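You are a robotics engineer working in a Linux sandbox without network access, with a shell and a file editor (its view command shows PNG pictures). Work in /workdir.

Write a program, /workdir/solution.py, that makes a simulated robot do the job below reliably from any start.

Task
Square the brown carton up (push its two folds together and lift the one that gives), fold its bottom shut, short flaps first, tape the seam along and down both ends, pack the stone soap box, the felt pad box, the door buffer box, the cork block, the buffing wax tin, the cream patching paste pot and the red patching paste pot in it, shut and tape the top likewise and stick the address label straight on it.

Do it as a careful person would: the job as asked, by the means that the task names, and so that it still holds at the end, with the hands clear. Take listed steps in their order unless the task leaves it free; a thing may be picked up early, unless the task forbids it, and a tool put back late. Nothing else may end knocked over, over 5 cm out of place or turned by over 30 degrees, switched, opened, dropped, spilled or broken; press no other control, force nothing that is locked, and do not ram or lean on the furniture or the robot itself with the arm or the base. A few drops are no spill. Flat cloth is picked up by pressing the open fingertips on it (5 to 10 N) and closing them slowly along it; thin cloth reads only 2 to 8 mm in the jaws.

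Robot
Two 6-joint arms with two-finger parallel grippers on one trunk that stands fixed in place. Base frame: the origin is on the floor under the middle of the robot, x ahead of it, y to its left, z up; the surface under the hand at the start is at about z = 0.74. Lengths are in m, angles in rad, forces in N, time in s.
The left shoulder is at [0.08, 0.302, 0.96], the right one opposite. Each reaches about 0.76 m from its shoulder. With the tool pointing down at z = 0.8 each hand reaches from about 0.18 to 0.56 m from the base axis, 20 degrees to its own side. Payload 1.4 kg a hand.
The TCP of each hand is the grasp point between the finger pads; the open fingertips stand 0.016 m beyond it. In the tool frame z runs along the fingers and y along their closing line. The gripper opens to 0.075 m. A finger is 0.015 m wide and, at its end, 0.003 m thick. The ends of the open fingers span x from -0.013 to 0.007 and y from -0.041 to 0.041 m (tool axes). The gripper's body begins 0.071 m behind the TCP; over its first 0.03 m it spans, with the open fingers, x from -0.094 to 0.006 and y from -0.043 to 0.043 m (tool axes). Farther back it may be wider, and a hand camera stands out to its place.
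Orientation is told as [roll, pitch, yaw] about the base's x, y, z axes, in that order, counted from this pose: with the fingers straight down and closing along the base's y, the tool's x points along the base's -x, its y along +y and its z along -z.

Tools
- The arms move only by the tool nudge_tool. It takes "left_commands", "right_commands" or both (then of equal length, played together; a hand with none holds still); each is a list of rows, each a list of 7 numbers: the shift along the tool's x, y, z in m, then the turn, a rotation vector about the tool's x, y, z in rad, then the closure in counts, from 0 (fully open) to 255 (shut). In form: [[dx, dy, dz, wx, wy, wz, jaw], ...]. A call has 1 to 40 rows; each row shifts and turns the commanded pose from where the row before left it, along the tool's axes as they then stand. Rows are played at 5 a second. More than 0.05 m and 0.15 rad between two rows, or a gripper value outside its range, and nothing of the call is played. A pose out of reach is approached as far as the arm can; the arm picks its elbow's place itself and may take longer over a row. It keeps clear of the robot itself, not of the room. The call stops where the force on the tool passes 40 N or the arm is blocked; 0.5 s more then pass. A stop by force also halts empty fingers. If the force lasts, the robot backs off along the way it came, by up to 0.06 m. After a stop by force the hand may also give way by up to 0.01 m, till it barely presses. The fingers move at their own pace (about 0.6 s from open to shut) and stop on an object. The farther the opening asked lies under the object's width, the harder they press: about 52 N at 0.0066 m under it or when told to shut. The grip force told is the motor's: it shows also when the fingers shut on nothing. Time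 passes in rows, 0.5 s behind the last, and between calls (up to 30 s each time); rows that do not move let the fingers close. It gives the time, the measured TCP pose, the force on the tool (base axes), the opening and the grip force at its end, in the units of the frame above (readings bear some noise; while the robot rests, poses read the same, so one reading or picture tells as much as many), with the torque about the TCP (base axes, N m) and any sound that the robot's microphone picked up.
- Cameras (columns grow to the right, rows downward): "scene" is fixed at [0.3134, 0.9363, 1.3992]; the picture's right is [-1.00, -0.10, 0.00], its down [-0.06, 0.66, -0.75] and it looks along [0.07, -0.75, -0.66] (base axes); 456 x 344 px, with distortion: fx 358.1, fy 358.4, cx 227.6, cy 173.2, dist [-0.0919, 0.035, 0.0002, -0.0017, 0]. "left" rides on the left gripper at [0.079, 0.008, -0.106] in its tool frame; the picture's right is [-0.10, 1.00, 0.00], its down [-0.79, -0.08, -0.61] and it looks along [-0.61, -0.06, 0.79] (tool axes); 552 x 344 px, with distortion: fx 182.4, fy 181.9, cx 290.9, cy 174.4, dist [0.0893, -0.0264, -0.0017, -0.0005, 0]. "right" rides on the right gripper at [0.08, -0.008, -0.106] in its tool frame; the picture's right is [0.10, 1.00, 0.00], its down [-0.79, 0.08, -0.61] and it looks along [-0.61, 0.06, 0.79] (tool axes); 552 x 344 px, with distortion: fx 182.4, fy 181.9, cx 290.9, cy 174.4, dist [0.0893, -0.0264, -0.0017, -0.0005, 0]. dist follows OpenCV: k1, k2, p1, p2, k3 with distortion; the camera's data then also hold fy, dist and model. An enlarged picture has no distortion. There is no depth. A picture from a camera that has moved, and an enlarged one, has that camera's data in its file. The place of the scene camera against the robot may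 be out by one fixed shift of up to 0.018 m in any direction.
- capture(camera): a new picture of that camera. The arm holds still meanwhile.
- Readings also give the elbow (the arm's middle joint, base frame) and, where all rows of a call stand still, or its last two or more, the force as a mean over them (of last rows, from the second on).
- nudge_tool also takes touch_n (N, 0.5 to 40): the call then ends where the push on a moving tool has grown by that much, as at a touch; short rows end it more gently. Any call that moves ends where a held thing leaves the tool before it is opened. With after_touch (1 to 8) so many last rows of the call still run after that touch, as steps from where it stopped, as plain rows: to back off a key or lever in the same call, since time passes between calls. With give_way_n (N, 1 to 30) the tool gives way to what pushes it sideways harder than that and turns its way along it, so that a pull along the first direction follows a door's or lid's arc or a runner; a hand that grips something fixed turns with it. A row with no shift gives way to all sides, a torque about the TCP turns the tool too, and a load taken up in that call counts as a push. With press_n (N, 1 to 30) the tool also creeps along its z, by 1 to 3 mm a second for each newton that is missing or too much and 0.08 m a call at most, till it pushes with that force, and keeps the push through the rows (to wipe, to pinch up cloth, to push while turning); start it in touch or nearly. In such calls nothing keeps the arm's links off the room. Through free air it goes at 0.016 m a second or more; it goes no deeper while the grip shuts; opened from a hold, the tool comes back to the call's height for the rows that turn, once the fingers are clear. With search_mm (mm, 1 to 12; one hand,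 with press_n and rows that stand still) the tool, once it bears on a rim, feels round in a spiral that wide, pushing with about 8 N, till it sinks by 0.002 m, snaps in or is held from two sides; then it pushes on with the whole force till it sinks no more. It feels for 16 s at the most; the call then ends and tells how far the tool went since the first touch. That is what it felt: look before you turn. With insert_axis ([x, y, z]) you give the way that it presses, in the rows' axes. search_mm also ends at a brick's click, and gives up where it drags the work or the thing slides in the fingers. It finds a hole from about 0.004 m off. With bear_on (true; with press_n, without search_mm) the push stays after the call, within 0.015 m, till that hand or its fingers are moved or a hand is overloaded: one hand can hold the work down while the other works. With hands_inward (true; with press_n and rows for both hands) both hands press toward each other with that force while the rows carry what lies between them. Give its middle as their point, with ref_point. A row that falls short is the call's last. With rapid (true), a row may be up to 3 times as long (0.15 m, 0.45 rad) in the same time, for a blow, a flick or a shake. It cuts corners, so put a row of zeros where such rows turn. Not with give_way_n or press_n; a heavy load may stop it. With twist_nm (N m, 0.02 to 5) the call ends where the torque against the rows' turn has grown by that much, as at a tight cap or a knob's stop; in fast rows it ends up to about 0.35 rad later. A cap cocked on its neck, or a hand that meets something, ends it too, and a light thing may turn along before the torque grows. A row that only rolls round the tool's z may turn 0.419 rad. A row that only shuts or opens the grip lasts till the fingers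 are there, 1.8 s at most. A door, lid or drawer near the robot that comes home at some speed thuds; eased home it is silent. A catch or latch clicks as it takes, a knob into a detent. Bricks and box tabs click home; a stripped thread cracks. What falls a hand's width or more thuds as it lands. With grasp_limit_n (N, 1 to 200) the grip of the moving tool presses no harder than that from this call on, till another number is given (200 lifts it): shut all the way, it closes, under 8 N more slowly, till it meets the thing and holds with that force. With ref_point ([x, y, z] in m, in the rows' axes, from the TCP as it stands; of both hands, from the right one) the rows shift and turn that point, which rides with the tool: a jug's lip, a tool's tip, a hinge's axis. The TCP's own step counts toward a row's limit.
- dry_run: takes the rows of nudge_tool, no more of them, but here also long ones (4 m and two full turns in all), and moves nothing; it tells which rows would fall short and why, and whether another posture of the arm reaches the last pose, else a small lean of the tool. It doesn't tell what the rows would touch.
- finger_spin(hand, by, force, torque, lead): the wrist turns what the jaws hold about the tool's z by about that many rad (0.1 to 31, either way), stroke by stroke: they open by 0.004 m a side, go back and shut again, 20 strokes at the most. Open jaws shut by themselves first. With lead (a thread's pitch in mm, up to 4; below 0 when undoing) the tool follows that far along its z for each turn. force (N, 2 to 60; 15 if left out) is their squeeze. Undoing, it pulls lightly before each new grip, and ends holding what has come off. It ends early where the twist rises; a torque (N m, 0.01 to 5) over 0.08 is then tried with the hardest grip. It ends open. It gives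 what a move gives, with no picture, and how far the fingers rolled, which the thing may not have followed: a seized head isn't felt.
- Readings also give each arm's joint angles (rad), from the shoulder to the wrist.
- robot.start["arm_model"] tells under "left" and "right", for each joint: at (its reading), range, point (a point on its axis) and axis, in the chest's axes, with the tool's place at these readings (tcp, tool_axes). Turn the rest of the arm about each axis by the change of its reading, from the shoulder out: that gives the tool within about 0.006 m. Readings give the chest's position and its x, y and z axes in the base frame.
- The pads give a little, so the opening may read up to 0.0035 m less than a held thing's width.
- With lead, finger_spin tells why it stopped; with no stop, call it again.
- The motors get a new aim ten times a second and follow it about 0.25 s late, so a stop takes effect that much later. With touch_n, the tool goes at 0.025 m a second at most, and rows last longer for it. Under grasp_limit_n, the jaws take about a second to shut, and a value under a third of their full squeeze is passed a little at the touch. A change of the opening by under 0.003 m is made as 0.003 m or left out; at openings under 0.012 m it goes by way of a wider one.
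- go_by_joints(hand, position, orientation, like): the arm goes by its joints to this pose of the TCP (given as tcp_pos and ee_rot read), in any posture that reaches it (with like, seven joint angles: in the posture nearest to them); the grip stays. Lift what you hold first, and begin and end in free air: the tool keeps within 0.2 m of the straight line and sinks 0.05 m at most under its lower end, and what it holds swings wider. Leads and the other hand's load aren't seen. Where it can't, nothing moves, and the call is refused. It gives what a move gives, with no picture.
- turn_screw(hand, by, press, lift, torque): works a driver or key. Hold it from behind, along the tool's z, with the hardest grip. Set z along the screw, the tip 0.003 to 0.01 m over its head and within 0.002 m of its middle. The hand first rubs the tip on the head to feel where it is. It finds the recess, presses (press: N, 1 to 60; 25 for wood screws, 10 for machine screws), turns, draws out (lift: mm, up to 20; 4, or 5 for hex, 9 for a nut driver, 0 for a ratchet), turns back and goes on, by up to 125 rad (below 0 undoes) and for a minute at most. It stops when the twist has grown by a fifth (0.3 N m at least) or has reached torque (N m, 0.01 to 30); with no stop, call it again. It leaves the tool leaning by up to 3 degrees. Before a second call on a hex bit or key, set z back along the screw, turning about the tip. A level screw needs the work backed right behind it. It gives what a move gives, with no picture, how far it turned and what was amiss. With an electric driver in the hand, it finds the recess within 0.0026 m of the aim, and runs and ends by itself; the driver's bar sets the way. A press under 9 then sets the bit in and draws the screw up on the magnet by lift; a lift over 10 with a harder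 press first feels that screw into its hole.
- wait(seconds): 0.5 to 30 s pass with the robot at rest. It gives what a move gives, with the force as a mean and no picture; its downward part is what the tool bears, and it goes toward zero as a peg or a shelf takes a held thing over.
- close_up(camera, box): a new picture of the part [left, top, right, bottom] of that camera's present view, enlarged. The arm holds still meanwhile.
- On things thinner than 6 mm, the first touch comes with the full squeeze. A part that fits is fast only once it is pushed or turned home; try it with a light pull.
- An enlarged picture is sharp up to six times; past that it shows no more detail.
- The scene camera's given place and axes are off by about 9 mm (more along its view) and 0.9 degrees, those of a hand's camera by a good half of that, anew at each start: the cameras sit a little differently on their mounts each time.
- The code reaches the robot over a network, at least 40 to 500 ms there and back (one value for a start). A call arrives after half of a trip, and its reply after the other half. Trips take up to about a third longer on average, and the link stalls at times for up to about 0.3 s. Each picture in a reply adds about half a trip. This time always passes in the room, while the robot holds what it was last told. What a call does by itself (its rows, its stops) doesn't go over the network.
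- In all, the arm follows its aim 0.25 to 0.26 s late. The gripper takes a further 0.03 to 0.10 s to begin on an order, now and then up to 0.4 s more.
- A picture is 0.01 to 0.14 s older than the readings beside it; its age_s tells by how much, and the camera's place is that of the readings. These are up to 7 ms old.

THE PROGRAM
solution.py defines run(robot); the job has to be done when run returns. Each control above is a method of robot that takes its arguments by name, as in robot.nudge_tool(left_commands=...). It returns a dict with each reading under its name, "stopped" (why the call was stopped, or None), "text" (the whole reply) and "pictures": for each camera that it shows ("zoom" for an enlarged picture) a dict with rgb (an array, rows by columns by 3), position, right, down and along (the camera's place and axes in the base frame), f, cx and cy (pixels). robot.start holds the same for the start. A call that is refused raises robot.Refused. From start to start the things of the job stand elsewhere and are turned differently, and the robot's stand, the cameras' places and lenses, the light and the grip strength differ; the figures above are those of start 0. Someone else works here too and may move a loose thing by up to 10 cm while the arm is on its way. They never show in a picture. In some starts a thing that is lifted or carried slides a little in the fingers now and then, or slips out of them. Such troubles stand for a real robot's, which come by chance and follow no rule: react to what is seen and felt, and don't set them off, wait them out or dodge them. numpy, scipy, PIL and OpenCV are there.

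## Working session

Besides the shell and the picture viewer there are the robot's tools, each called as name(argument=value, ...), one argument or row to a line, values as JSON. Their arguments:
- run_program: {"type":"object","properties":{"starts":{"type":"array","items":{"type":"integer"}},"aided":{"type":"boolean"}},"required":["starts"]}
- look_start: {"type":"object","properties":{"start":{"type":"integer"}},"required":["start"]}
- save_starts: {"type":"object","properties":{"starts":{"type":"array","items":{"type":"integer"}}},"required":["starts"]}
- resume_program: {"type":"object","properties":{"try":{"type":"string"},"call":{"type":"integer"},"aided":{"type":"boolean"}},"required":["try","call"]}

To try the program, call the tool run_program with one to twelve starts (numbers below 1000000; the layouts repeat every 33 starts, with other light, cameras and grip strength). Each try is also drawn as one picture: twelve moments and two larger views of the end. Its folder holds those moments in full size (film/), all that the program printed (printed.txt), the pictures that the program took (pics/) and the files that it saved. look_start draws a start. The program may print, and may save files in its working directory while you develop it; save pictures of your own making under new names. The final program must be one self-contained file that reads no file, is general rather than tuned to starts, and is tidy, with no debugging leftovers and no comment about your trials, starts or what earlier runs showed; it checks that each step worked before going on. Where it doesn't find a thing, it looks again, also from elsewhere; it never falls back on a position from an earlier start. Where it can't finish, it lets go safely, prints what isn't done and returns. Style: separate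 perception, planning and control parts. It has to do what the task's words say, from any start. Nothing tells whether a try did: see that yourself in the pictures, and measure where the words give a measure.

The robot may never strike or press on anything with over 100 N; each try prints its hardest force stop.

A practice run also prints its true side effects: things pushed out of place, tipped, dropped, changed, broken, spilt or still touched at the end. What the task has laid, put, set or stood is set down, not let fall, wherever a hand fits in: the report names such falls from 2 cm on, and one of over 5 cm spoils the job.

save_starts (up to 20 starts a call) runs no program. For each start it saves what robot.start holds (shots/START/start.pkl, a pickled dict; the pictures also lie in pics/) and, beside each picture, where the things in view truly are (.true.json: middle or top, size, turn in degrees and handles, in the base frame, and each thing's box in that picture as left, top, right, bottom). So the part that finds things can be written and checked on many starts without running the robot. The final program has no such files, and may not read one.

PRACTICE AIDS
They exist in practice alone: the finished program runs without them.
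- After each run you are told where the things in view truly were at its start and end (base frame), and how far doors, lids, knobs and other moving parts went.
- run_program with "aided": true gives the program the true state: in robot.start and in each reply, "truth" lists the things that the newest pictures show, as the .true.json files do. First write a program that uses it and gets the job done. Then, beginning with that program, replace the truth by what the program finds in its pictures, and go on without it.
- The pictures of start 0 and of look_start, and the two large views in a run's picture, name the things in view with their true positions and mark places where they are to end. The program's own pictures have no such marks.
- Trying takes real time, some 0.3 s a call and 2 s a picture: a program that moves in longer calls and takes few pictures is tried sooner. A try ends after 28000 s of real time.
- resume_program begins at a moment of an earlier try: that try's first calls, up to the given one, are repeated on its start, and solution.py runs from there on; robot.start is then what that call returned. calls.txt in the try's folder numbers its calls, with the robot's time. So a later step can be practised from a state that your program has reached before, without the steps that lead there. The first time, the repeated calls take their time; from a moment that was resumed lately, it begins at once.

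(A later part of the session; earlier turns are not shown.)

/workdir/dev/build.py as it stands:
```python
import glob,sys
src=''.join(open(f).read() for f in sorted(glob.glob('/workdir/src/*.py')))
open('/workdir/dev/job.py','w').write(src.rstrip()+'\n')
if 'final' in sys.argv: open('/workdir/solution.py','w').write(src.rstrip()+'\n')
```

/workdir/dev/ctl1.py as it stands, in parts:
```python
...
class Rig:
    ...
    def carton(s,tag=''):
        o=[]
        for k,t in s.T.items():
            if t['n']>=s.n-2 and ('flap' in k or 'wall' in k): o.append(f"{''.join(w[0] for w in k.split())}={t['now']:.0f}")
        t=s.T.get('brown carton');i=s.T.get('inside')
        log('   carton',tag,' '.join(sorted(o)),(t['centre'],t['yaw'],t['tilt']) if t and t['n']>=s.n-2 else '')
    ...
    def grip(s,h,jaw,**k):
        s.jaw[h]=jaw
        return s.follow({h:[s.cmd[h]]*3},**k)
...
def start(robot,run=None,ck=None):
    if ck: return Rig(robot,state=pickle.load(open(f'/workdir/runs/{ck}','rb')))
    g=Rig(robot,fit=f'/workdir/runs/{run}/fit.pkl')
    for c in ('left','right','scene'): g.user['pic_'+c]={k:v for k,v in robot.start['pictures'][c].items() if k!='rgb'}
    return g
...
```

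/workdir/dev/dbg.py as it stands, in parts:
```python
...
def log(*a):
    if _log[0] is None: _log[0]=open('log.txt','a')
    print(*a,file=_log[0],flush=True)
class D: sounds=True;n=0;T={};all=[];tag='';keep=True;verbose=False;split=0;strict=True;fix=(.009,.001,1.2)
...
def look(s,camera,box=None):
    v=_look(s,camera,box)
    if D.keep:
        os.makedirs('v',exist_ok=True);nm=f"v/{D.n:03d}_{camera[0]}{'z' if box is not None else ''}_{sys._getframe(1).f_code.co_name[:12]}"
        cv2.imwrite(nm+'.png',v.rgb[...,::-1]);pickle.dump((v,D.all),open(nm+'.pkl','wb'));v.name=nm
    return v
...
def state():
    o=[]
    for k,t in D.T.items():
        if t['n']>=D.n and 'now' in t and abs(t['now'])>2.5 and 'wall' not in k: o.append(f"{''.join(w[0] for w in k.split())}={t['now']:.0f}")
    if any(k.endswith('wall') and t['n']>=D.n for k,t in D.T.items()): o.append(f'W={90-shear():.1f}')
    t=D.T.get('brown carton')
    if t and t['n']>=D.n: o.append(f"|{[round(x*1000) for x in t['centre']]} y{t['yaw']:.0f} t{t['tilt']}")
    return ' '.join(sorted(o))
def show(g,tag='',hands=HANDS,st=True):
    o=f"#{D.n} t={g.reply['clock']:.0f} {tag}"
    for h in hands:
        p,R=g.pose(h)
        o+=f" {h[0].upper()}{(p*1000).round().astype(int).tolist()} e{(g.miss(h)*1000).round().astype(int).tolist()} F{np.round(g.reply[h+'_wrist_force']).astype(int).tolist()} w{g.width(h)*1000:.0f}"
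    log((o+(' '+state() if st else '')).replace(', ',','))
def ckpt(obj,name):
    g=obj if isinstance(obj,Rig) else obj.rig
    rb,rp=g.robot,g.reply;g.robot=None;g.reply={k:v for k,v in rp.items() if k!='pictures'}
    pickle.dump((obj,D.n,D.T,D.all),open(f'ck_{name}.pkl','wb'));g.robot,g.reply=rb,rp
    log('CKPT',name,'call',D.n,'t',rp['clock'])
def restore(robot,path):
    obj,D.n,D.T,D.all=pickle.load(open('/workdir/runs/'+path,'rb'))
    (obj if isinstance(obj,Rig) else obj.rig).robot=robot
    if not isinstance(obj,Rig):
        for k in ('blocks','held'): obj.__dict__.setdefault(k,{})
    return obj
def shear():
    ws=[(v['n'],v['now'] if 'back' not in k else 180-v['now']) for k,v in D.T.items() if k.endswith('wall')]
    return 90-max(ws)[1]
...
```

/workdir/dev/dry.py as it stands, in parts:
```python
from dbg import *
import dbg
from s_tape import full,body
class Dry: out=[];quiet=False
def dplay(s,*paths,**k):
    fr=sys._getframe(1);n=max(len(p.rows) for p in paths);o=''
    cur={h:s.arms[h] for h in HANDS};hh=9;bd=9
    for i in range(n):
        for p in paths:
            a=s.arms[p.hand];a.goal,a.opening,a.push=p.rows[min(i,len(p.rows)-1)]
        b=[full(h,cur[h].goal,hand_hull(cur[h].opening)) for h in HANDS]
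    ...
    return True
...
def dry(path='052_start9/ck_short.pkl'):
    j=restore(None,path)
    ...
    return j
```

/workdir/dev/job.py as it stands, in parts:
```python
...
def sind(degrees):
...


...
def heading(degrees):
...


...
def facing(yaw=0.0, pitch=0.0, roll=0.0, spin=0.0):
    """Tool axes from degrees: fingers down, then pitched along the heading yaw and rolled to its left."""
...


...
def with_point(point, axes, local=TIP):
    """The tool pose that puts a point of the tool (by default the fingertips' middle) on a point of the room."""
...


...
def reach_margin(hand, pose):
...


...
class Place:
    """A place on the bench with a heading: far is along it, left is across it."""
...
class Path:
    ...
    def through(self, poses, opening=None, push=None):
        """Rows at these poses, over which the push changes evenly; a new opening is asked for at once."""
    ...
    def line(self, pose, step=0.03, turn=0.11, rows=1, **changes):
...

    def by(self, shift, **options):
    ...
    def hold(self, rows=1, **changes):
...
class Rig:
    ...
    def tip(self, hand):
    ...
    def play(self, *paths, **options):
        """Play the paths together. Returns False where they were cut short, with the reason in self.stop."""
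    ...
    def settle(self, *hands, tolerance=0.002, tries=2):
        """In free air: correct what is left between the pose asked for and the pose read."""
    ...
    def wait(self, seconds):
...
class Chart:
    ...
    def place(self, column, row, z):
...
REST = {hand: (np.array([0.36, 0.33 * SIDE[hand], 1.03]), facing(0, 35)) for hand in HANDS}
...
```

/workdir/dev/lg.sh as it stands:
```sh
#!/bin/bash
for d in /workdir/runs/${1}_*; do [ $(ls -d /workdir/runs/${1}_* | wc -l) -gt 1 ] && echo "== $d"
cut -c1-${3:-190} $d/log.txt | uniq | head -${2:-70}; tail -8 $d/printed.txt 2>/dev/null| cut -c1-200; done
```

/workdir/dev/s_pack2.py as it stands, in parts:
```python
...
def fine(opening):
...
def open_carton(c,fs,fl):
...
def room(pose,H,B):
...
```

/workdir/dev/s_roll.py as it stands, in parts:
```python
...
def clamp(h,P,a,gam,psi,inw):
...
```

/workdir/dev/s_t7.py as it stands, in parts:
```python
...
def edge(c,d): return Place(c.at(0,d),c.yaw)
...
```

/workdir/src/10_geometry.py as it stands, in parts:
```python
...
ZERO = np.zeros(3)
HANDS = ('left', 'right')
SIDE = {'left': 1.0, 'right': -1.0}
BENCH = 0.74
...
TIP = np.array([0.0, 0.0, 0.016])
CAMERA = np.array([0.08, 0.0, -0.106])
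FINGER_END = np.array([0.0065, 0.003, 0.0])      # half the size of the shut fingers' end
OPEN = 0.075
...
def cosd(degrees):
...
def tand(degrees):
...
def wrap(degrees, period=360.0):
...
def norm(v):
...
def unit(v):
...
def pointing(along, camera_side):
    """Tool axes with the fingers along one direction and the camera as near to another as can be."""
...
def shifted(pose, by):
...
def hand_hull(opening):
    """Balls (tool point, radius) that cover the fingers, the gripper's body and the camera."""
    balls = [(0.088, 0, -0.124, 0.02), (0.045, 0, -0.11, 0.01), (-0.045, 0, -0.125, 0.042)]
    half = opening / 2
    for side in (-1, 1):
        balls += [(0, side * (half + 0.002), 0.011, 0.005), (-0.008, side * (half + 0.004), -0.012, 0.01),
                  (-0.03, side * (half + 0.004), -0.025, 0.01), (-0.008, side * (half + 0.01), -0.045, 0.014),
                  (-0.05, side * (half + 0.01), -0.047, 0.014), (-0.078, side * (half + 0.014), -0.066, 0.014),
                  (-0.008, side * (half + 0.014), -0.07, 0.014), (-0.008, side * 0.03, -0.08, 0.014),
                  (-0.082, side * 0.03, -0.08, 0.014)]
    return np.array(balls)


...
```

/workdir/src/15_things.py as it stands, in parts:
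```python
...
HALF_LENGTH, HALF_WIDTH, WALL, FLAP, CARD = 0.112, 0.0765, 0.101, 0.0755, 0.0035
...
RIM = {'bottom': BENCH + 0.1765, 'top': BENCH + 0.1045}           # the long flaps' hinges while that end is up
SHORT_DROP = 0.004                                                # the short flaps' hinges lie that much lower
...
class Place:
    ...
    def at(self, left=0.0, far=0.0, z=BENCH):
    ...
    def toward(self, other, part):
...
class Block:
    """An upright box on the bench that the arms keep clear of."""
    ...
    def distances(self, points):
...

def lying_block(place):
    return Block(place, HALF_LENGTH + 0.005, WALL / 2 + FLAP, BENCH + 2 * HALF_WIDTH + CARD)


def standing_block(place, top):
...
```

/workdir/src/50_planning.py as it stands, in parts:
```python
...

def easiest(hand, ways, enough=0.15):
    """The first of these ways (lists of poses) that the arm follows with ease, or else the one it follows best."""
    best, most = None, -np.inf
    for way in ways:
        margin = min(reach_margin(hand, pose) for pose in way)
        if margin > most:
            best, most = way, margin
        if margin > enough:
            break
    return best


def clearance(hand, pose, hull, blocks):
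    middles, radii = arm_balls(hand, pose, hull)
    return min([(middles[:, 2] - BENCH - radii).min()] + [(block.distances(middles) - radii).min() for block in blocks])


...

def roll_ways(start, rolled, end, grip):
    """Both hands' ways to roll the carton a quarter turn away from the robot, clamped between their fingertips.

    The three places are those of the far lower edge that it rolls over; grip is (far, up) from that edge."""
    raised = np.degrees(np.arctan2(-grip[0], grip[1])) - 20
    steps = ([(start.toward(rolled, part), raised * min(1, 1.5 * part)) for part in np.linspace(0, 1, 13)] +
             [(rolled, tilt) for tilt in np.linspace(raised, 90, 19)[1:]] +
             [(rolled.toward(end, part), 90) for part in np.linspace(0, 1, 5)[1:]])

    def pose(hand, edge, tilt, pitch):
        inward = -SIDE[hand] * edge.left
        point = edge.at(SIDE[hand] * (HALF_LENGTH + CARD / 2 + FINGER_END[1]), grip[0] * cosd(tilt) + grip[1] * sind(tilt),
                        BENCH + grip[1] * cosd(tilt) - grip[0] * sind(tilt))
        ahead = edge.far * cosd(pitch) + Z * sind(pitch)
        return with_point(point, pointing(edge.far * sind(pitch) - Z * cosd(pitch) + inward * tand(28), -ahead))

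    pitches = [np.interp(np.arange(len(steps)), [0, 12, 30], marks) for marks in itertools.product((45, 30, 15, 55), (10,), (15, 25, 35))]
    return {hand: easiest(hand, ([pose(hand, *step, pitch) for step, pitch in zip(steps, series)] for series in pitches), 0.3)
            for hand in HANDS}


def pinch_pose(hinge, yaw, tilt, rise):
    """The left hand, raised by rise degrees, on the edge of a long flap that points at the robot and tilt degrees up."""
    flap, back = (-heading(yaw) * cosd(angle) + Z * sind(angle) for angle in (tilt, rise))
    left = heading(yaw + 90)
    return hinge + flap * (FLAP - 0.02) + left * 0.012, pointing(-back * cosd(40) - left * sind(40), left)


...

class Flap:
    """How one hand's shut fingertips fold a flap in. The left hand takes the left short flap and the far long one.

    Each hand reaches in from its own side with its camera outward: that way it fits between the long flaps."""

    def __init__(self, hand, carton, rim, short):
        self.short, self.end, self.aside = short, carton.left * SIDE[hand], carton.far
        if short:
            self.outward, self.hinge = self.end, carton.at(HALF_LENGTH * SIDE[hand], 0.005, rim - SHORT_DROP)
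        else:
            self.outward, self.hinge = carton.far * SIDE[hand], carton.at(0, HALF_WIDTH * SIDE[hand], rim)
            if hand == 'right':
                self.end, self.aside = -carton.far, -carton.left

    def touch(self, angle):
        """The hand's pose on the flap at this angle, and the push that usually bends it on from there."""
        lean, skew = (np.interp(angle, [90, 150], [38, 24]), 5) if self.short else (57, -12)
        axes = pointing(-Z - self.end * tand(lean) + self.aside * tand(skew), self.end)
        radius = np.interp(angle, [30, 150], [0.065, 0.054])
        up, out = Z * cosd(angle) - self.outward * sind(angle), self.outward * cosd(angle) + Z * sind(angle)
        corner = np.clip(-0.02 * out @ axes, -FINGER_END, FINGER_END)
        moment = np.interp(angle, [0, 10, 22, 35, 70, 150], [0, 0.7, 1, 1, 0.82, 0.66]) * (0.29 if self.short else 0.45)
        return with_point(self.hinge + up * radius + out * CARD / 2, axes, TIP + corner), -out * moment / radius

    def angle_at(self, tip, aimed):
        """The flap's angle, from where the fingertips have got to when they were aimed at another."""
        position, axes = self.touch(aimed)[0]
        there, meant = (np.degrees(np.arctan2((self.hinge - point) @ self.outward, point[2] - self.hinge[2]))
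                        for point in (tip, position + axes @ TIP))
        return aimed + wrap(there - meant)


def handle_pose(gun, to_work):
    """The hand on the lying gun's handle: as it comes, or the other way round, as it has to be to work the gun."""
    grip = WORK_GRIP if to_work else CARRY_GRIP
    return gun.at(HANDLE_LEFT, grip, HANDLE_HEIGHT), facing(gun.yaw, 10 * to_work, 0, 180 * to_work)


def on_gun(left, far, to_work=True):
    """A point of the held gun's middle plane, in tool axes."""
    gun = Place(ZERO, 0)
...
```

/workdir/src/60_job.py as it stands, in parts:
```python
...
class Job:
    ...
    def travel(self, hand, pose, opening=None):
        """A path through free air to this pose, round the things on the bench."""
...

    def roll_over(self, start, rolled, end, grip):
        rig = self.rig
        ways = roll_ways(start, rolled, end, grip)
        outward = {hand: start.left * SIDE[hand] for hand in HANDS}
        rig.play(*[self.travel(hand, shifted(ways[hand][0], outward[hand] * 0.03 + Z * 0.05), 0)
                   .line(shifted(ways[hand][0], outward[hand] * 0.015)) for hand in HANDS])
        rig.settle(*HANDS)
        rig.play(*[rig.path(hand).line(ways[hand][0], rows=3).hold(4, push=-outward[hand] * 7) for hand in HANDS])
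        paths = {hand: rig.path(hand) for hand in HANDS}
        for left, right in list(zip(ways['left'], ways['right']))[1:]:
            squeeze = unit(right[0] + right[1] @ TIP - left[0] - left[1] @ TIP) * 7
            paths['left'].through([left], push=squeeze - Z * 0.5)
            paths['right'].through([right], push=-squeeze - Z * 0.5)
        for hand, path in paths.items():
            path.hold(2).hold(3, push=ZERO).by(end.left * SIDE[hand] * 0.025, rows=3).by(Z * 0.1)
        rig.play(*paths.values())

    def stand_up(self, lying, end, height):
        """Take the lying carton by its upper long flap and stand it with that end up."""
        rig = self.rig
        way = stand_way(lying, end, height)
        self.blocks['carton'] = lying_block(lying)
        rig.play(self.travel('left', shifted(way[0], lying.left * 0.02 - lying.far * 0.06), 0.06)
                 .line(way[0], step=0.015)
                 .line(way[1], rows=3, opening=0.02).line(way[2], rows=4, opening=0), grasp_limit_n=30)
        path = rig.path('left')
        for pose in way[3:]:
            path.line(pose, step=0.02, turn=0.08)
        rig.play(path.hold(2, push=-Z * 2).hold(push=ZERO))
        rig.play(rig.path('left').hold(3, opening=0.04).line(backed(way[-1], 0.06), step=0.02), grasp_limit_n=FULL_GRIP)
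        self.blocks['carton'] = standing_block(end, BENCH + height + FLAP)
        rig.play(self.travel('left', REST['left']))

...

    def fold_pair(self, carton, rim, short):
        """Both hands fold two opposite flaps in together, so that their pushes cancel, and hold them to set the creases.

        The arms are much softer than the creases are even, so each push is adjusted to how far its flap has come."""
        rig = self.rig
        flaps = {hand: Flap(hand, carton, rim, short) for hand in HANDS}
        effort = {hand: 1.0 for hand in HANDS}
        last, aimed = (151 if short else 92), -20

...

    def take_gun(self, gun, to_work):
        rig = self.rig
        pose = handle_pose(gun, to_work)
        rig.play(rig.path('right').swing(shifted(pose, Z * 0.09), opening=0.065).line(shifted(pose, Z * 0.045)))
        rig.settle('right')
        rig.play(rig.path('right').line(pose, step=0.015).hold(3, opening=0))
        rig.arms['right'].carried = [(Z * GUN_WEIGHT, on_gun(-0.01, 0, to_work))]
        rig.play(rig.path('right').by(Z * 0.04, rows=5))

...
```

```bash
cd /workdir/dev; cat > s_pack3.py <<'EOF'
from s_pack2 import *
PAD=np.array([-.003,0,.006])
def corners(L,W,Hh,pitch,depth=.008):
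    R=facing(0,pitch);P=np.array([[a*L/2,b*W/2,depth-h] for a in(-1,1) for b in(-1,1) for h in(0,Hh)])
    return PAD+P@R
def pose(c,al,ac,z,p,r,sk=0): return with_point(c.at(al,ac,z),facing(c.yaw-90+sk,p,r),PAD)
CS=[Place([.425,.03],25),Place([.435,.02],20),Place([.435,.02],30)]
def score(cs,B,Hs,x):
    m=min(reach_margin('left',pose(c,*x)) for c in cs)
    return room(pose(cs[0],*x),Hs,B),m
S=[('soap',.075,.048,.028,-.064,-.033,.747),('cork',.07,.045,.026,-.066,.035,.747),('felt',.062,.045,.032,.008,-.032,.7445),('tin',.054,.054,.03,.008,.034,.7445),
   ('buff',.055,.04,.025,.074,.01,.747),('pot n',.046,.046,.04,.008,-.028,.7765),('pot f',.046,.046,.04,.008,.030,.7745)]
for fs in(25,40):
  B=open_carton(CS[0],fs,0);print('flare',fs)
  for nm,L,W,Hh,al,ac,z0 in S:
    Hs=fine(W+.01);res=[]
    for rmax in(12,18):
        r=-9,
        for p in range(-12,38,3):
          for ro in np.linspace(0,rmax,4)*np.sign(ac):
            z=z0+Hh-.008+W/2*abs(sind(ro));s,m=score(CS,B,Hs,(al,ac,z,p,ro))
            if m>.08 and s>r[0]: r=(s,p,ro,m)
        res.append(np.round(r,3))
    ok=[p for p in range(-12,38,3) if (lambda s:s[0]>.003 and s[1]>.08)(score(CS,B,Hs,(al,ac,z,p,r[2])))]
    o=''
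    for zz in(.81,.85,.89,.96):
        best=-9,
        Hc=np.vstack([fine(W),np.c_[corners(L,W,Hh,r[1]),np.zeros(8)]])
        for a2 in(al,al*.6,al*.2):
          for c2 in(ac,ac/2,0):
            for p in range(-10,40,5):
              for ro in np.linspace(0,18,3)*np.sign(ac):
                if min(reach_margin('left',pose(c,a2,c2,zz,p,ro)) for c in CS)<.08: continue
                s=min(room(pose(CS[0],a2,c2,zz,p,ro),Hc,B),.02)-.00005*abs(p-r[1])-.01*abs(a2-al)-.01*abs(c2-ac)
                if s>best[0]: best=(s,a2,c2,p,ro)
        o+=' | %.0f (%.0f %.0f p%d r%d)'%(best[0]*1e3,best[1]*1e3,best[2]*1e3,*best[3:]) if len(best)>1 else ' | --'
    print(nm,*res,'ok',ok[:1],ok[-1:],o,flush=True)
EOF
time python3 s_pack3.py
```

```text
flare 25
soap [  0.001  33.    -12.      0.867] [  0.007  33.    -18.      0.693] ok [30] [36]  | 19 (-38 0 p20 r0) | 19 (-38 0 p30 r0) | 20 (-64 0 p35 r0) | 20 (-64 -33 p35 r0)
cork [-0.    30.    12.     0.902] [ 0.007 33.    18.     1.077] ok [33] [36]  | 19 (-40 0 p20 r0) | 19 (-40 0 p30 r0) | 20 (-66 0 p35 r0) | 20 (-66 35 p35 r0)
felt [  0.003   3.    -12.      0.373] [  0.003   3.    -12.      0.373] ok [] []  | 20 (5 -16 p5 r-9) | 20 (8 -16 p5 r-9) | 20 (8 0 p5 r0) | 20 (8 -32 p10 r0)
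tin [-0.003 -6.    12.     0.181] [ 0.003  3.    18.     0.612] ok [-6] [3]  | 19 (8 0 p5 r0) | 20 (8 0 p5 r0) | 20 (8 17 p5 r9) | 20 (8 34 p5 r18)
buff [ -0.009 -12.      0.      0.375] [ -0.009 -12.      0.      0.375] ok [] []  | 20 (44 10 p-10 r9) | 20 (44 10 p-10 r9) | 20 (74 10 p-10 r9) | 20 (74 10 p-5 r18)
pot n [  0.006   9.    -12.      0.451] [  0.013   3.    -18.      0.121] ok [3] [12]  | 20 (5 -14 p5 r-9) | 20 (8 -14 p5 r-9) | 20 (8 -14 p5 r0) | 20 (8 -28 p10 r0)
pot f [ 0.004  3.    12.     0.477] [ 0.011 -6.    18.     0.226] ok [-9] [12]  | 20 (8 15 p-5 r9) | 20 (8 15 p-5 r9) | 20 (8 15 p-5 r18) | 19 (8 15 p5 r18)
flare 40
soap [  0.001  33.    -12.      0.867] [  0.007  33.    -18.      0.693] ok [30] [36]  | 19 (-38 0 p25 r0) | 19 (-38 0 p35 r0) | 20 (-64 -16 p35 r-9) | 20 (-64 -33 p35 r0)
cork [-0.    30.    12.     0.902] [ 0.007 33.    18.     1.077] ok [33] [36]  | 19 (-40 0 p25 r0) | 19 (-40 0 p35 r0) | 20 (-66 18 p35 r9) | 20 (-66 35 p35 r0)
felt [  0.003   3.    -12.      0.373] [  0.003   3.    -12.      0.373] ok [] []  | 20 (8 -16 p5 r-9) | 20 (8 -16 p5 r-9) | 20 (8 0 p5 r0) | 20 (8 -32 p10 r0)
tin [-0.003 -6.    12.     0.181] [ 0.003  3.    18.     0.612] ok [-9] [6]  | 19 (8 0 p5 r0) | 20 (8 0 p5 r0) | 20 (8 17 p5 r9) | 20 (8 34 p5 r18)
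buff [  0.004 -12.      4.      0.427] [  0.004 -12.      6.      0.451] ok [-12] [-12]  | 20 (44 10 p-10 r9) | 20 (44 10 p-10 r9) | 20 (74 10 p-10 r9) | 20 (74 10 p-5 r18)
pot n [  0.006  12.    -12.      0.531] [  0.013   3.    -18.      0.121] ok [3] [18]  | 20 (8 -14 p5 r-9) | 20 (8 -14 p5 r-9) | 20 (8 -14 p5 r0) | 20 (8 -28 p10 r0)
pot f [ 0.004 15.    12.     0.929] [ 0.011 -6.    18.     0.226] ok [-9] [15]  | 20 (8 15 p-5 r9) | 20 (8 15 p-5 r9) | 20 (8 15 p-5 r18) | 19 (8 15 p5 r18)
real	0m7.532s
user	0m7.583s
sys	0m0.071s
```

```bash
cd /workdir; python3 - <<'EOF'
import re
p='src/50_planning.py';s=open(p).read()
a=s.index('def roll_ways');b=s.index('def pinch_pose')
s=s[:a]+'''def clamp_ways(steps, grip):
    """Both hands' ways to move the carton clamped by its end walls between their shut fingertips.

    Each step is a place on the bench and a tilt away from the robot about it; grip is (far, up) from that place."""
    def pose(hand, edge, tilt, pitch):
        inward = -SIDE[hand] * edge.left
        point = edge.at(SIDE[hand] * (HALF_LENGTH + CARD / 2 + FINGER_END[1]), grip[0] * cosd(tilt) + grip[1] * sind(tilt),
                        BENCH + grip[1] * cosd(tilt) - grip[0] * sind(tilt))
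        ahead = edge.far * cosd(pitch) + Z * sind(pitch)
        return with_point(point, pointing(edge.far * sind(pitch) - Z * cosd(pitch) + inward * tand(28), -ahead))

    parts = np.linspace(0, 1, len(steps))
    pitches = [np.interp(parts, [0, 0.35, 0.9], marks) for marks in itertools.product((15, 30, 45, 0, 55), (10, 25), (15, 25, 35, 45))]
    return {hand: easiest(hand, ([pose(hand, *step, pitch) for step, pitch in zip(steps, series)] for series in pitches), 0.3)
            for hand in HANDS}


def slide_steps(start, end, tilt=0.0):
    count = 2 + int(max(norm(end.centre - start.centre) / 0.012, abs(wrap(end.yaw - start.yaw)) / 4))
    return [(start.toward(end, part), tilt) for part in np.linspace(0, 1, count)]


def roll_steps(start, rolled, end, grip):
    """A quarter turn about the carton's far lower edge, which is brought from start to rolled, and then to end."""
    raised = np.degrees(np.arctan2(-grip[0], grip[1])) - 12
    return ([(start.toward(rolled, part), raised * min(1, 1.5 * part)) for part in np.linspace(0, 1, 13)] +
            [(rolled, tilt) for tilt in np.linspace(raised, 90, 19)[1:]] + slide_steps(rolled, end, 90)[1:])


'''+s[b:]
a=s.index('def easiest');b=s.index('def clearance')
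s=s[:a]+'''def ease(hand, pose):
    """How far a pose is from the arm's limits, or its camera from the trunk and the bench; under zero it can't be had."""
    camera = pose[0] + pose[1] @ CAMERA_CUBE
    return min(reach_margin(hand, pose), 10 * min(TRUNK.distances(camera) - 0.03, camera[2] - BENCH - 0.022))


def easiest(hand, ways, enough=0.15):
    """The first of these ways (lists of poses) that the arm follows with ease, or else the one it follows best."""
    best, most = None, -np.inf
    for way in ways:
        margin = min(ease(hand, pose) for pose in way)
        if margin > most:
            best, most = way, margin
        if margin > enough:
            break
    return best


'''+s[b:]
a=s.index('class Flap');b=s.index('def handle_pose')
s=s[:a]+'''class Flap:
    """How one hand's shut fingertips turn a flap, inward (sense 1) or outward, from the angle that it rests at.

    The left hand takes the left short flap and the far long one. Each hand reaches in from its own side with its camera
    outward: that way it fits between the long flaps."""

    def __init__(self, hand, carton, rim, short, rest, sense):
        self.short, self.rest, self.sense = short, rest, sense
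        self.end, self.aside = carton.left * SIDE[hand], carton.far
        if short:
            self.outward, self.hinge = self.end, carton.at(HALF_LENGTH * SIDE[hand], 0.02, rim - SHORT_DROP)
        else:
            self.outward, self.hinge = carton.far * SIDE[hand], carton.at(0, HALF_WIDTH * SIDE[hand], rim)
            if hand == 'right':
                self.end, self.aside = -carton.far, -carton.left

    def touch(self, turn):
        """The hand's pose on the flap turned that far, and the push that usually bends it on from there."""
        angle = self.rest + self.sense * turn
        lean, skew = (np.interp(angle, [90, 150], [38, 24]), 18) if self.short else (57, -12)
        axes = pointing(-Z - self.end * tand(lean) + self.aside * tand(skew), self.end)
        up, out = Z * cosd(angle) - self.outward * sind(angle), self.outward * cosd(angle) + Z * sind(angle)
        radius = np.interp(angle, [30, 150], [0.06, 0.054])
        point, face, lever = self.hinge + up * radius, out * self.sense, radius
        if self.sense * angle < 0 and self.sense > 0:
            point, face, lever = self.hinge + up * FLAP - Z * (FLAP - radius), self.outward, radius * cosd(angle / 2)
        elif self.sense < 0:
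            point = point + face * (FLAP - radius) * tand(max(0, lean + angle))
        corner = np.clip(-0.02 * face @ axes, -FINGER_END, FINGER_END)
        moment = np.interp(turn, [0, 10, 22, 35, 70, 150], [0, 0.7, 1, 1, 0.82, 0.66]) * (0.29 if self.short else 0.45)
        return with_point(point + face * CARD / 2, axes, TIP + corner), -face * moment / lever

    def turn_at(self, tip, aimed):
        """How far the flap is turned, from where the fingertips have got to when they were aimed at another turn."""
        position, axes = self.touch(aimed)[0]
        there, meant = (np.degrees(np.arctan2((self.hinge - point) @ self.outward, point[2] - self.hinge[2]))
                        for point in (tip, position + axes @ TIP))
        return aimed + self.sense * wrap(there - meant)


'''+s[b:]
open(p,'w').write(s)

p='src/60_job.py';s=open(p).read()
a=s.index('    def roll_over');b=s.index('    def stand_up')
s=s[:a]+'''    def clamp(self, steps, grip, squeeze=7.0):
        """Take the carton by its end walls between the fingertips of both hands, and move it through the steps."""
        rig = self.rig
        ways = clamp_ways(steps, grip)
        outward = {hand: steps[0][0].left * SIDE[hand] for hand in HANDS}
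        rig.play(*[self.travel(hand, shifted(ways[hand][0], outward[hand] * 0.03 + Z * 0.05), 0)
                   .line(shifted(ways[hand][0], outward[hand] * 0.015)) for hand in HANDS])
        rig.settle(*HANDS)
        rig.play(*[rig.path(hand).line(ways[hand][0], rows=3).hold(4, push=-outward[hand] * squeeze) for hand in HANDS])
        paths = {hand: rig.path(hand) for hand in HANDS}
        for left, right, (_, tilt) in list(zip(ways['left'], ways['right'], steps))[1:]:
            inward = unit(right[0] + right[1] @ TIP - left[0] - left[1] @ TIP) * squeeze
            down = Z * np.interp(tilt, [20, 35, 85, 90], [0, 1.5, 1.5, 0])
            paths['left'].through([left], push=inward - down)
            paths['right'].through([right], push=-inward - down)
        for hand, path in paths.items():
            path.hold(2).hold(3, push=ZERO).by(steps[-1][0].left * SIDE[hand] * 0.025, rows=3).by(Z * 0.06)
        rig.play(*paths.values())

'''+s[b:]
a=s.index('    def fold_pair');b=s.index('    def take_gun')
s=s[:a]+'''    def fold_pair(self, carton, rim, short, rest, peak, seconds):
        """Both hands bend two opposite flaps together, so that their pushes cancel, and hold them to set the creases.

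        The arms are much softer than the creases are even, so each push is adjusted to how far its flap has come."""
        rig = self.rig
        sense, last = np.sign(peak - rest), abs(peak - rest)
        flaps = {hand: Flap(hand, carton, rim, short, rest, sense) for hand in HANDS}
        effort = {hand: 1.0 for hand in HANDS}

        def along(hand, turns, shares):
            path = rig.path(hand)
            for turn, share in zip(turns, shares):
                pose, push = flaps[hand].touch(turn)
                path.through([pose], push=push * share * effort[hand])
            return path

        first = {hand: shifted(flaps[hand].touch(0)[0], flaps[hand].outward * sense * 0.018) for hand in HANDS}
        rig.play(*[self.travel(hand, shifted(first[hand], Z * 0.045), 0).line(first[hand]) for hand in HANDS])
        rig.settle(*HANDS)
        rig.play(*[rig.path(hand).line(flaps[hand].touch(0)[0], rows=3) for hand in HANDS])
        aimed, target = 0, 20
        for _ in range(16):
            turns = np.linspace(aimed, target, int(abs(target - aimed) / 5) + 2)[1:]
            rig.play(*[along(hand, turns, np.ones(len(turns))) for hand in HANDS])
            aimed = target
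            reached = {hand: flaps[hand].turn_at(rig.tip(hand), aimed) for hand in HANDS}
            behind = min(reached.values())
            if aimed == last and behind > last - (4 if peak > 120 else 10):
                break
            for hand in HANDS:
                effort[hand] = np.clip(effort[hand] + 0.012 * (aimed - reached[hand]), 0.5, 1.7)
            target = np.clip(behind + (15 if behind < 45 else 28), aimed, last)
        rig.wait(seconds)
        turns = np.linspace(aimed, aimed - (70 if peak > 120 else 45), 10)[1:]
        rig.play(*[along(hand, turns, np.linspace(0.6, 0, 9) ** 2).by(Z * 0.06) for hand in HANDS])

'''+s[b:]
open(p,'w').write(s)
p='src/15_things.py';s=open(p).read()
s=s.replace('''def lying_block(place):''','''TRUNK = Block(Place(ZERO, 0), 0.38, 0.14, 0.93)


def lying_block(place):''')
open(p,'w').write(s)
p='src/10_geometry.py';s=open(p).read()
s=s.replace('''FINGER_END =''','''CAMERA_CUBE = np.array([0.088, 0.0, -0.124])
FINGER_END =''',1).replace("balls = [(0.088, 0, -0.124, 0.02),","balls = [(*CAMERA_CUBE, 0.02),")
open(p,'w').write(s)
EOF
python3 dev/build.py; cd dev; cat > s_d1.py <<'EOF'
from dry import *
j=dry('073_start9/ck_up.pkl');Dry.quiet=False
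c0=Place([.4525,.004],-3);c=Place([.425,.03],25)
j.blocks['carton']=standing_block(c0,.92)
j.clamp(slide_steps(c0,c),(0,.06));j.blocks['carton']=standing_block(c,.92)
Dry.quiet=True
print('flare');j.fold_pair(c,RIM['top'],True,0,-85,5)
print('fold');j.fold_pair(c,RIM['top'],True,-50,151,5)
print('slide');Dry.quiet=False;j.clamp(slide_steps(c,Place([.44,-.03],52)),(0,.06))
print('T3');j.clamp(roll_steps(Place([.46,0],0),Place([.39,0],0),edge(c,-.078),(-.098,.12)),(-.098,.12))
EOF
python3 s_d1.py
```

```text
clamp:1080 rows 9 l 0.72 r 0.73 hands 0.255 body 0.131 
clamp:1083 rows 7 l 1.09 r 1.14 hands 0.225 body 0.166 
clamp:1092 rows 19 l 0.61 r 0.49 hands 0.225 body 0.071 
flare
fold
slide
clamp:1080 rows 17 l 0.63 r 0.38 hands 0.048 body 0.071 
clamp:1083 rows 7 l 0.64 r 0.67 hands 0.225 body 0.078 
clamp:1092 rows 18 l 0.53 r 0.23 hands 0.225 body 0.044 
T3
clamp:1080 rows 11 l 0.53 r 0.44 hands 0.228 body 0.073 
clamp:1083 rows 7 l 0.91 r 0.91 hands 0.225 body 0.088 
clamp:1092 rows 47 l 0.81 r 0.38 hands 0.225 body 0.092 
```

```bash
cd /workdir; cat >> dev/dbg.py <<'EOF'
def t_up():
    t=D.T['inside'];return Place(t['top'],wrap(t['yaw']+90,180))
def fmt(p): return '(%.0f,%.0f,%.1f)'%(p.centre[0]*1e3,p.centre[1]*1e3,p.yaw)
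EOF
cat > solution.py <<'EOF'
import sys; sys.path.insert(0,'/workdir/dev')
from dbg import *
def run(robot):
    j=restore(robot,'073_start9/ck_up.pkl');g=rig=j.rig
    D.verbose=True
    c0=t_up();c=Place([.425,.03],25);j.blocks['carton']=standing_block(c0,.92)
    j.clamp(slide_steps(c0,c),(0,.06));j.blocks['carton']=standing_block(c,.92)
    g.look('scene');c=t_up();log(fmt(c));ckpt(j,'at')
    j.fold_pair(c,RIM['top'],True,0,-90,6)
    g.play(*[j.travel(h,REST[h]) for h in HANDS]);g.look('scene');g.look('left');g.look('right');show(g);log(fmt(t_up()));ckpt(j,'flare')
EOF
```

```text
(no output)
```

resume_program(
  try="runs/073_start9",
  call=173,
  aided=true,
)

```text
start 9: the program ran to its end; ended at 413 s after 32 calls; force stops 0; side effects: none; picture: runs/074_start9/film.png
truly, at the start (base frame, m): brown carton middle [0.498, -0.03, 0.742], turned -98.0 degrees; stone soap box middle [0.429, 0.272, 0.754], turned -140.0 degrees; brown carton inside top [0.454, -0.024, 0.818], turned -98.0 degrees; felt pad box middle [0.559, 0.254, 0.756], turned 136.0 degrees; door buffer box middle [0.51, 0.42, 0.752], turned 135.0 degrees; cork block middle [0.682, 0.232, 0.753], turned 36.0 degrees; buffing wax tin middle [0.374, 0.162, 0.755], turned 38.0 degrees; patching paste pot middle [0.417, 0.404, 0.76], turned 57.0 degrees; patching paste pot middle [0.702, 0.341, 0.76], turned -101.0 degrees; address label middle [0.611, -0.557, 0.815], turned -79.0 degrees; brown carton front bottom flap middle [0.41, -0.018, 0.742], turned to 0.0 degrees (shut 90.0, open 0.0); brown carton back bottom flap middle [0.389, -0.166, 0.751], turned to 0.0 degrees (shut 90.0, open 0.0); brown carton left bottom flap middle [0.419, 0.016, 0.748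], turned to 0.0 degrees (shut 90.0, open 0.0); brown carton back wall middle [0.477, -0.179, 0.751], turned to 178.0 degrees (shut 90.0, open 0.0); brown carton left wall middle [0.503, 0.005, 0.748], turned to 2.0 degrees (shut 90.0, open 0.0); brown carton right wall middle [0.472, -0.214, 0.744], turned to 2.0 degrees (shut 90.0, open 0.0)
truly, at the end (base frame, m): brown carton middle [0.504, 0.08, 0.792], turned -72.0 degrees; stone soap box middle [0.429, 0.272, 0.754], turned -140.0 degrees; felt pad box middle [0.559, 0.254, 0.756], turned 136.0 degrees; door buffer box middle [0.51, 0.42, 0.752], turned 135.0 degrees; cork block middle [0.682, 0.232, 0.753], turned 36.0 degrees; buffing wax tin middle [0.372, 0.201, 0.755], turned 35.0 degrees; patching paste pot middle [0.417, 0.404, 0.76], turned 57.0 degrees; patching paste pot middle [0.702, 0.341, 0.76], turned -101.0 degrees; address label middle [0.611, -0.557, 0.815], turned -79.0 degrees; brown carton left top flap middle [0.398, 0.161, 0.877], turned to -0.9 degrees (shut 90.0, open 0.0); brown carton left wall middle [0.398, 0.16, 0.793], turned to 87.4 degrees (shut 90.0, open 0.0); red tape gun middle [0.498, -0.407, 0.769], turned 69.0 degrees; brown carton front top flap middle [0.506, 0.081, 0.881], turned to -1.5 degrees (shut 90.0, open 0.0); brown carton back top flap middle [0.361, 0.028, 0.882], turned to 1.2 degrees (shut 90.0, open 0.0); brown carton right top flap middle [0.466, -0.052, 0.877], turned to 1.2 degrees (shut 90.0, open 0.0); brown carton back wall middle [0.36, 0.027, 0.793], turned to 92.6 degrees (shut 90.0, open 0.0)
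truly, parts that move: brown carton front bottom flap turns from 90 (shut) to 0 (open) degrees: 0 at the start, 0 to 90.3 on the way, 90.1 at the end; brown carton back bottom flap turns from 90 (shut) to 0 (open) degrees: 0 at the start, 0 to 90.2 on the way, 89.9 at the end; brown carton left bottom flap turns from 90 (shut) to 0 (open) degrees: 0 at the start, 0 to 89.9 on the way, 89.8 at the end; brown carton back wall turns from 90 (shut) to 0 (open) degrees: 178 at the start, 92.6 to 178 on the way, 92.6 at the end; brown carton left wall turns from 90 (shut) to 0 (open) degrees: 2 at the start, 2 to 87.4 on the way, 87.4 at the end; brown carton right wall turns from 90 (shut) to 0 (open) degrees: 2 at the start, 2 to 87.4 on the way, 87.4 at the end; brown carton left top flap turns from 90 (shut) to 0 (open) degrees: -0 at the start, -1.5 to 0.5 on the way, -0.9 at the end; brown carton right top flap turns from 90 (shut) to 0 (open) degrees: -0 at the start, -0 to 2.4 on the way, 1.2 at the end
```

```bash
cd /workdir; dev/lg.sh 074; rm -f tmp/m.png; python3 dev/mos.py runs/074_start9 2 1 'v/*.png'
```

```text
#174 t=362 clamp L[457,148,811] e[3,5,-3] F[1,1,2] w0 R[440,-135,813] e[-1,-1,0] F[1,-1,2] w0 W=87.4 bbf=90 lbf=90 |[529,1,792] y-93 t90
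#175 t=363 settle L[458,144,812] e[3,1,-1] F[-6,2,1] w0 W=87.4 bbf=90 lbf=90 |[529,1,792] y-93 t90
#176 t=364 settle L[456,143,813] e[1,0,-1] F[-6,2,1] w0 W=87.4 bbf=90 lbf=90 |[529,1,792] y-93 t90
#177 t=366 clamp L[455,121,818] e[1,-8,4] F[-5,8,0] w0 R[444,-114,818] e[2,5,4] F[-8,-8,0] w0 W=87.4 bbf=90 lbf=90 |[530,3,793] y-93 t90
#178 t=371 clamp L[361,162,877] e[3,-2,3] F[-1,-1,-3] w0 R[487,-106,874] e[2,0,0] F[-1,1,-2] w0 W=87.4 lbf=90 |[494,64,792] y-67 t90
(452,4,-2.8)
CKPT at call 179 t 370.7
#180 t=376 fold_pair L[469,89,914] e[-2,1,-3] F[0,1,2] w0 R[466,-78,926] e[4,3,9] F[0,0,4] w0 W=87.4 bbf=90 fbf=90 lbf=90 |[496,66,792] y-66 t90
#181 t=377 settle L[470,87,915] e[-1,-1,-1] F[-6,2,-1] w0 R[467,-79,924] e[5,2,8] F[-2,-2,5] w0 W=87.4 bbf=90 fbf=90 lbf=90 |[496,66,792] y-66 t90
#182 t=378 settle R[467,-79,924] e[5,2,8] F[-2,-1,5] w0 W=87.4 bbf=90 fbf=90 lbf=90 |[496,66,792] y-66 t90
#183 t=379 fold_pair L[472,103,914] e[0,-3,-2] F[7,-3,0] w0 R[457,-100,908] e[-6,-1,-9] F[3,2,0] w0 W=87.4 bbf=90 fbf=90 lbf=90 |[496,67,792] y-66 t90
#184 t=381 fold_pair L[471,152,903] e[-4,19,-13] F[4,-1,0] w0 R[448,-148,889] e[-15,-23,-27] F[5,1,-1] w0 W=87.4 bbf=90 fbf=90 lbf=90 |[506,88,792] y-67 t90
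#185 t=384 fold_pair L[487,170,900] e[10,2,8] F[1,-2,8] w0 R[448,-173,871] e[-14,-12,-22] F[0,2,2] w0 W=87.4 bbf=90 fbf=90 lbf=90 |[510,92,792] y-71 t84
#186 t=386 fold_pair L[504,172,901] e[27,-7,33] F[-1,-1,12] w0 R[448,-176,852] e[-14,-5,-18] F[1,1,3] w0 W=87.4 bbf=90 fbf=90 lbf=90 |[514,93,791] y-71 t79
#187 t=387 fold_pair L[505,173,901] e[29,-6,33] F[1,0,13] w0 R[448,-176,852] e[-14,-5,-18] F[0,0,3] w0 W=87.4 bbf=90 fbf=90 lbf=90 |[515,94,791] y-70 t78
#188 t=388 fold_pair L[507,174,901] e[30,-5,33] F[0,-1,14] w0 R[448,-176,852] e[-14,-5,-18] F[0,1,2] w0 W=87.4 bbf=90 fbf=90 lbf=90 |[515,94,791] y-70 t78
#189 t=389 fold_pair L[509,174,902] e[32,-4,34] F[-1,-2,15] w0 R[448,-176,852] e[-14,-5,-17] F[0,1,3] w0 W=87.4 bbf=90 fbf=90 lbf=90 |[517,94,791] y-70 t77
#190 t=390 fold_pair L[509,175,902] e[33,-4,34] F[-2,0,14] w0 R[448,-177,852] e[-14,-6,-17] F[1,0,2] w0 W=87.4 bbf=90 fbf=90 lbf=90 |[517,95,791] y-70 t77
#191 t=391 fold_pair L[509,175,902] e[33,-4,34] F[-1,-1,14] w0 R[448,-177,852] e[-14,-6,-17] F[0,0,2] w0 W=87.4 bbf=90 fbf=90 lbf=90 |[517,95,791] y-70 t77
#192 t=392 fold_pair L[510,175,902] e[33,-4,34] F[-2,0,14] w0 R[448,-177,852] e[-14,-6,-17] F[0,1,3] w0 W=87.4 bbf=90 fbf=90 lbf=90 |[517,95,791] y-70 t77
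#193 t=393 fold_pair L[510,175,902] e[33,-4,34] F[-1,0,14] w0 R[447,-177,851] e[-15,-6,-18] F[-1,2,2] w0 W=87.4 bbf=90 fbf=90 lbf=90 |[517,95,791] y-69 t77
#194 t=394 fold_pair L[510,175,902] e[33,-4,34] F[0,-1,15] w0 R[447,-177,851] e[-15,-6,-18] F[0,0,3] w0 W=87.4 bbf=90 fbf=90 lbf=90 |[518,95,791] y-69 t77
#195 t=395 fold_pair L[510,175,902] e[33,-4,34] F[-1,-1,15] w0 R[447,-177,851] e[-15,-6,-18] F[0,1,2] w0 W=87.4 bbf=90 fbf=90 lbf=90 |[518,95,791] y-69 t77
#196 t=396 fold_pair L[510,175,901] e[33,-4,34] F[-2,0,14] w0 R[447,-177,851] e[-15,-6,-18] F[0,1,3] w0 W=87.4 bbf=90 fbf=90 lbf=90 |[518,95,791] y-69 t77
#197 t=397 fold_pair L[510,175,901] e[34,-4,34] F[0,-1,14] w0 R[447,-177,851] e[-15,-6,-18] F[0,1,2] w0 W=87.4 bbf=90 fbf=90 lbf=90 |[518,95,791] y-69 t77
#198 t=398 fold_pair L[510,175,901] e[34,-4,34] F[0,0,14] w0 R[447,-177,851] e[-15,-6,-18] F[2,0,2] w0 W=87.4 bbf=90 fbf=90 lbf=90 |[518,95,791] y-69 t77
#199 t=399 fold_pair L[510,175,901] e[34,-4,34] F[0,0,14] w0 R[447,-177,851] e[-15,-6,-18] F[2,0,4] w0 W=87.4 bbf=90 fbf=90 lbf=90 |[518,95,790] y-69 t77
#201 t=408 fold_pair L[479,152,971] e[2,-1,4] F[-1,1,-3] w0 R[460,-147,961] e[-3,0,-6] F[-2,-1,-4] w0 W=87.4 bbf=90 fbf=90 lbf=90 |[511,92,792] y-71 t90
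#202 t=412 run L[361,329,1034] e[1,-1,4] F[3,0,3] w0 R[359,-329,1024] e[-2,1,-6] F[4,1,3] w0 W=87.4 bbf=90 fbf=90 lbf=90 |[511,92,792] y-71 t90
#205 t=412  L[361,329,1034] e[1,-1,4] F[3,0,3] w0 R[359,-329,1024] e[-2,1,-6] F[4,1,3] w0 W=87.4 |[511,92,792] y-71 t90
(452,4,-2.8)
CKPT flare call 205 t 412.1
```

View /workdir/tmp/m.png

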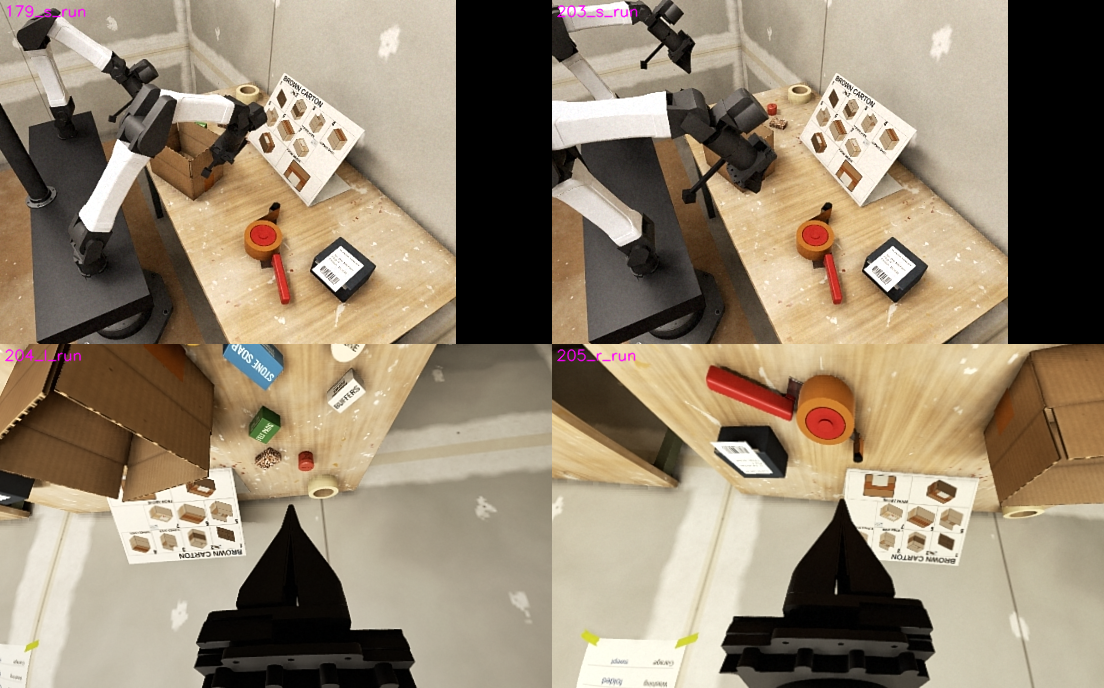

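```bash
cd /workdir; python3 - <<'EOF'
p='dev/dbg.py';s=open(p).read()
a=s.index('def t_up');b=s.index('def fmt')
s=s[:a]+'''def t_up():
    t=D.T['brown carton'];a=t['yaw']+90
    return Place(np.array(t['centre'])-.0765*heading(a-shear()*0),a)
'''+s[b:]
s=s.replace("if t['n']>=D.n and 'now' in t and abs(t['now'])>2.5 and 'wall' not in k:","if t['n']>=D.n and 'now' in t and abs(t['now'])>2.5 and 'wall' not in k and not('bottom' in k and abs(t['now']-90)<1):")
s=s.replace("if any(k.endswith('wall') and t['n']>=D.n for k,t in D.T.items()):","if any(k.endswith('wall') and t['n']>=D.n for k,t in D.T.items()) and abs(shear())>3:")
open(p,'w').write(s)
EOF
cat > solution.py <<'EOF'
import sys; sys.path.insert(0,'/workdir/dev')
from dbg import *
def run(robot):
    j=restore(robot,'074_start9/ck_at.pkl');g=rig=j.rig
    D.verbose=True
    c=t_up();log(fmt(c))
    j.fold_pair(c,RIM['top'],True,0,-90,6)
    g.play(*[j.travel(h,REST[h]) for h in HANDS]);g.look('scene');g.look('left');g.look('right');show(g);log(fmt(t_up()));ckpt(j,'flare')
EOF
```

```text
(no output)
```

resume_program(
  try="runs/074_start9",
  call=179,
  aided=true,
)

```text
start 9: the program ran to its end; ended at 402 s after 15 calls; force stops 0; side effects: none; picture: runs/075_start9/film.png
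truly, at the start (base frame, m): brown carton middle [0.498, -0.03, 0.742], turned -98.0 degrees; stone soap box middle [0.429, 0.272, 0.754], turned -140.0 degrees; brown carton inside top [0.454, -0.024, 0.818], turned -98.0 degrees; felt pad box middle [0.559, 0.254, 0.756], turned 136.0 degrees; door buffer box middle [0.51, 0.42, 0.752], turned 135.0 degrees; cork block middle [0.682, 0.232, 0.753], turned 36.0 degrees; buffing wax tin middle [0.374, 0.162, 0.755], turned 38.0 degrees; patching paste pot middle [0.417, 0.404, 0.76], turned 57.0 degrees; patching paste pot middle [0.702, 0.341, 0.76], turned -101.0 degrees; address label middle [0.611, -0.557, 0.815], turned -79.0 degrees; brown carton front bottom flap middle [0.41, -0.018, 0.742], turned to 0.0 degrees (shut 90.0, open 0.0); brown carton back bottom flap middle [0.389, -0.166, 0.751], turned to 0.0 degrees (shut 90.0, open 0.0); brown carton left bottom flap middle [0.419, 0.016, 0.748], turned to 0.0 degrees (shut 90.0, open 0.0); brown carton back wall middle [0.477, -0.179, 0.751], turned to 178.0 degrees (shut 90.0, open 0.0); brown carton left wall middle [0.503, 0.005, 0.748], turned to 2.0 degrees (shut 90.0, open 0.0); brown carton right wall middle [0.472, -0.214, 0.744], turned to 2.0 degrees (shut 90.0, open 0.0)
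truly, at the end (base frame, m): brown carton middle [0.485, 0.055, 0.792], turned -68.0 degrees; stone soap box middle [0.429, 0.272, 0.754], turned -140.0 degrees; brown carton inside top [0.414, 0.026, 0.748], turned -68.0 degrees; felt pad box middle [0.559, 0.254, 0.756], turned 136.0 degrees; door buffer box middle [0.51, 0.42, 0.752], turned 135.0 degrees; cork block middle [0.682, 0.232, 0.753], turned 36.0 degrees; buffing wax tin middle [0.372, 0.201, 0.755], turned 35.0 degrees; patching paste pot middle [0.417, 0.404, 0.76], turned 57.0 degrees; patching paste pot middle [0.702, 0.341, 0.76], turned -101.0 degrees; address label middle [0.611, -0.557, 0.815], turned -79.0 degrees; brown carton left top flap middle [0.361, 0.154, 0.862], turned to -52.9 degrees (shut 90.0, open 0.0); brown carton left wall middle [0.373, 0.127, 0.792], turned to 87.4 degrees (shut 90.0, open 0.0); brown carton right top flap middle [0.469, -0.107, 0.864], turned to -48.5 degrees (shut 90.0, open 0.0); red tape gun middle [0.498, -0.407, 0.769], turned 69.0 degrees; brown carton front top flap middle [0.485, 0.054, 0.881], turned to 0.8 degrees (shut 90.0, open 0.0); brown carton back top flap middle [0.346, -0.009, 0.881], turned to 1.2 degrees (shut 90.0, open 0.0)
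truly, parts that move: brown carton front bottom flap turns from 90 (shut) to 0 (open) degrees: 0 at the start, 0 to 0 on the way, 0 at the end; brown carton back bottom flap turns from 90 (shut) to 0 (open) degrees: 0 at the start, 0 to 0 on the way, 0 at the end; brown carton left bottom flap turns from 90 (shut) to 0 (open) degrees: 0 at the start, 0 to 89.9 on the way, 89.9 at the end; brown carton back wall turns from 90 (shut) to 0 (open) degrees: 178 at the start, 178 to 178 on the way, 178 at the end; brown carton left wall turns from 90 (shut) to 0 (open) degrees: 2 at the start, 2 to 87.4 on the way, 87.4 at the end; brown carton right wall turns from 90 (shut) to 0 (open) degrees: 2 at the start, 2 to 87.4 on the way, 87.4 at the end; brown carton right top flap turns from 90 (shut) to 0 (open) degrees: 0.2 at the start, -84.5 to 0.2 on the way, -48.5 at the end; brown carton left top flap turns from 90 (shut) to 0 (open) degrees: 0 at the start, -91.1 to 0.2 on the way, -52.9 at the end
```

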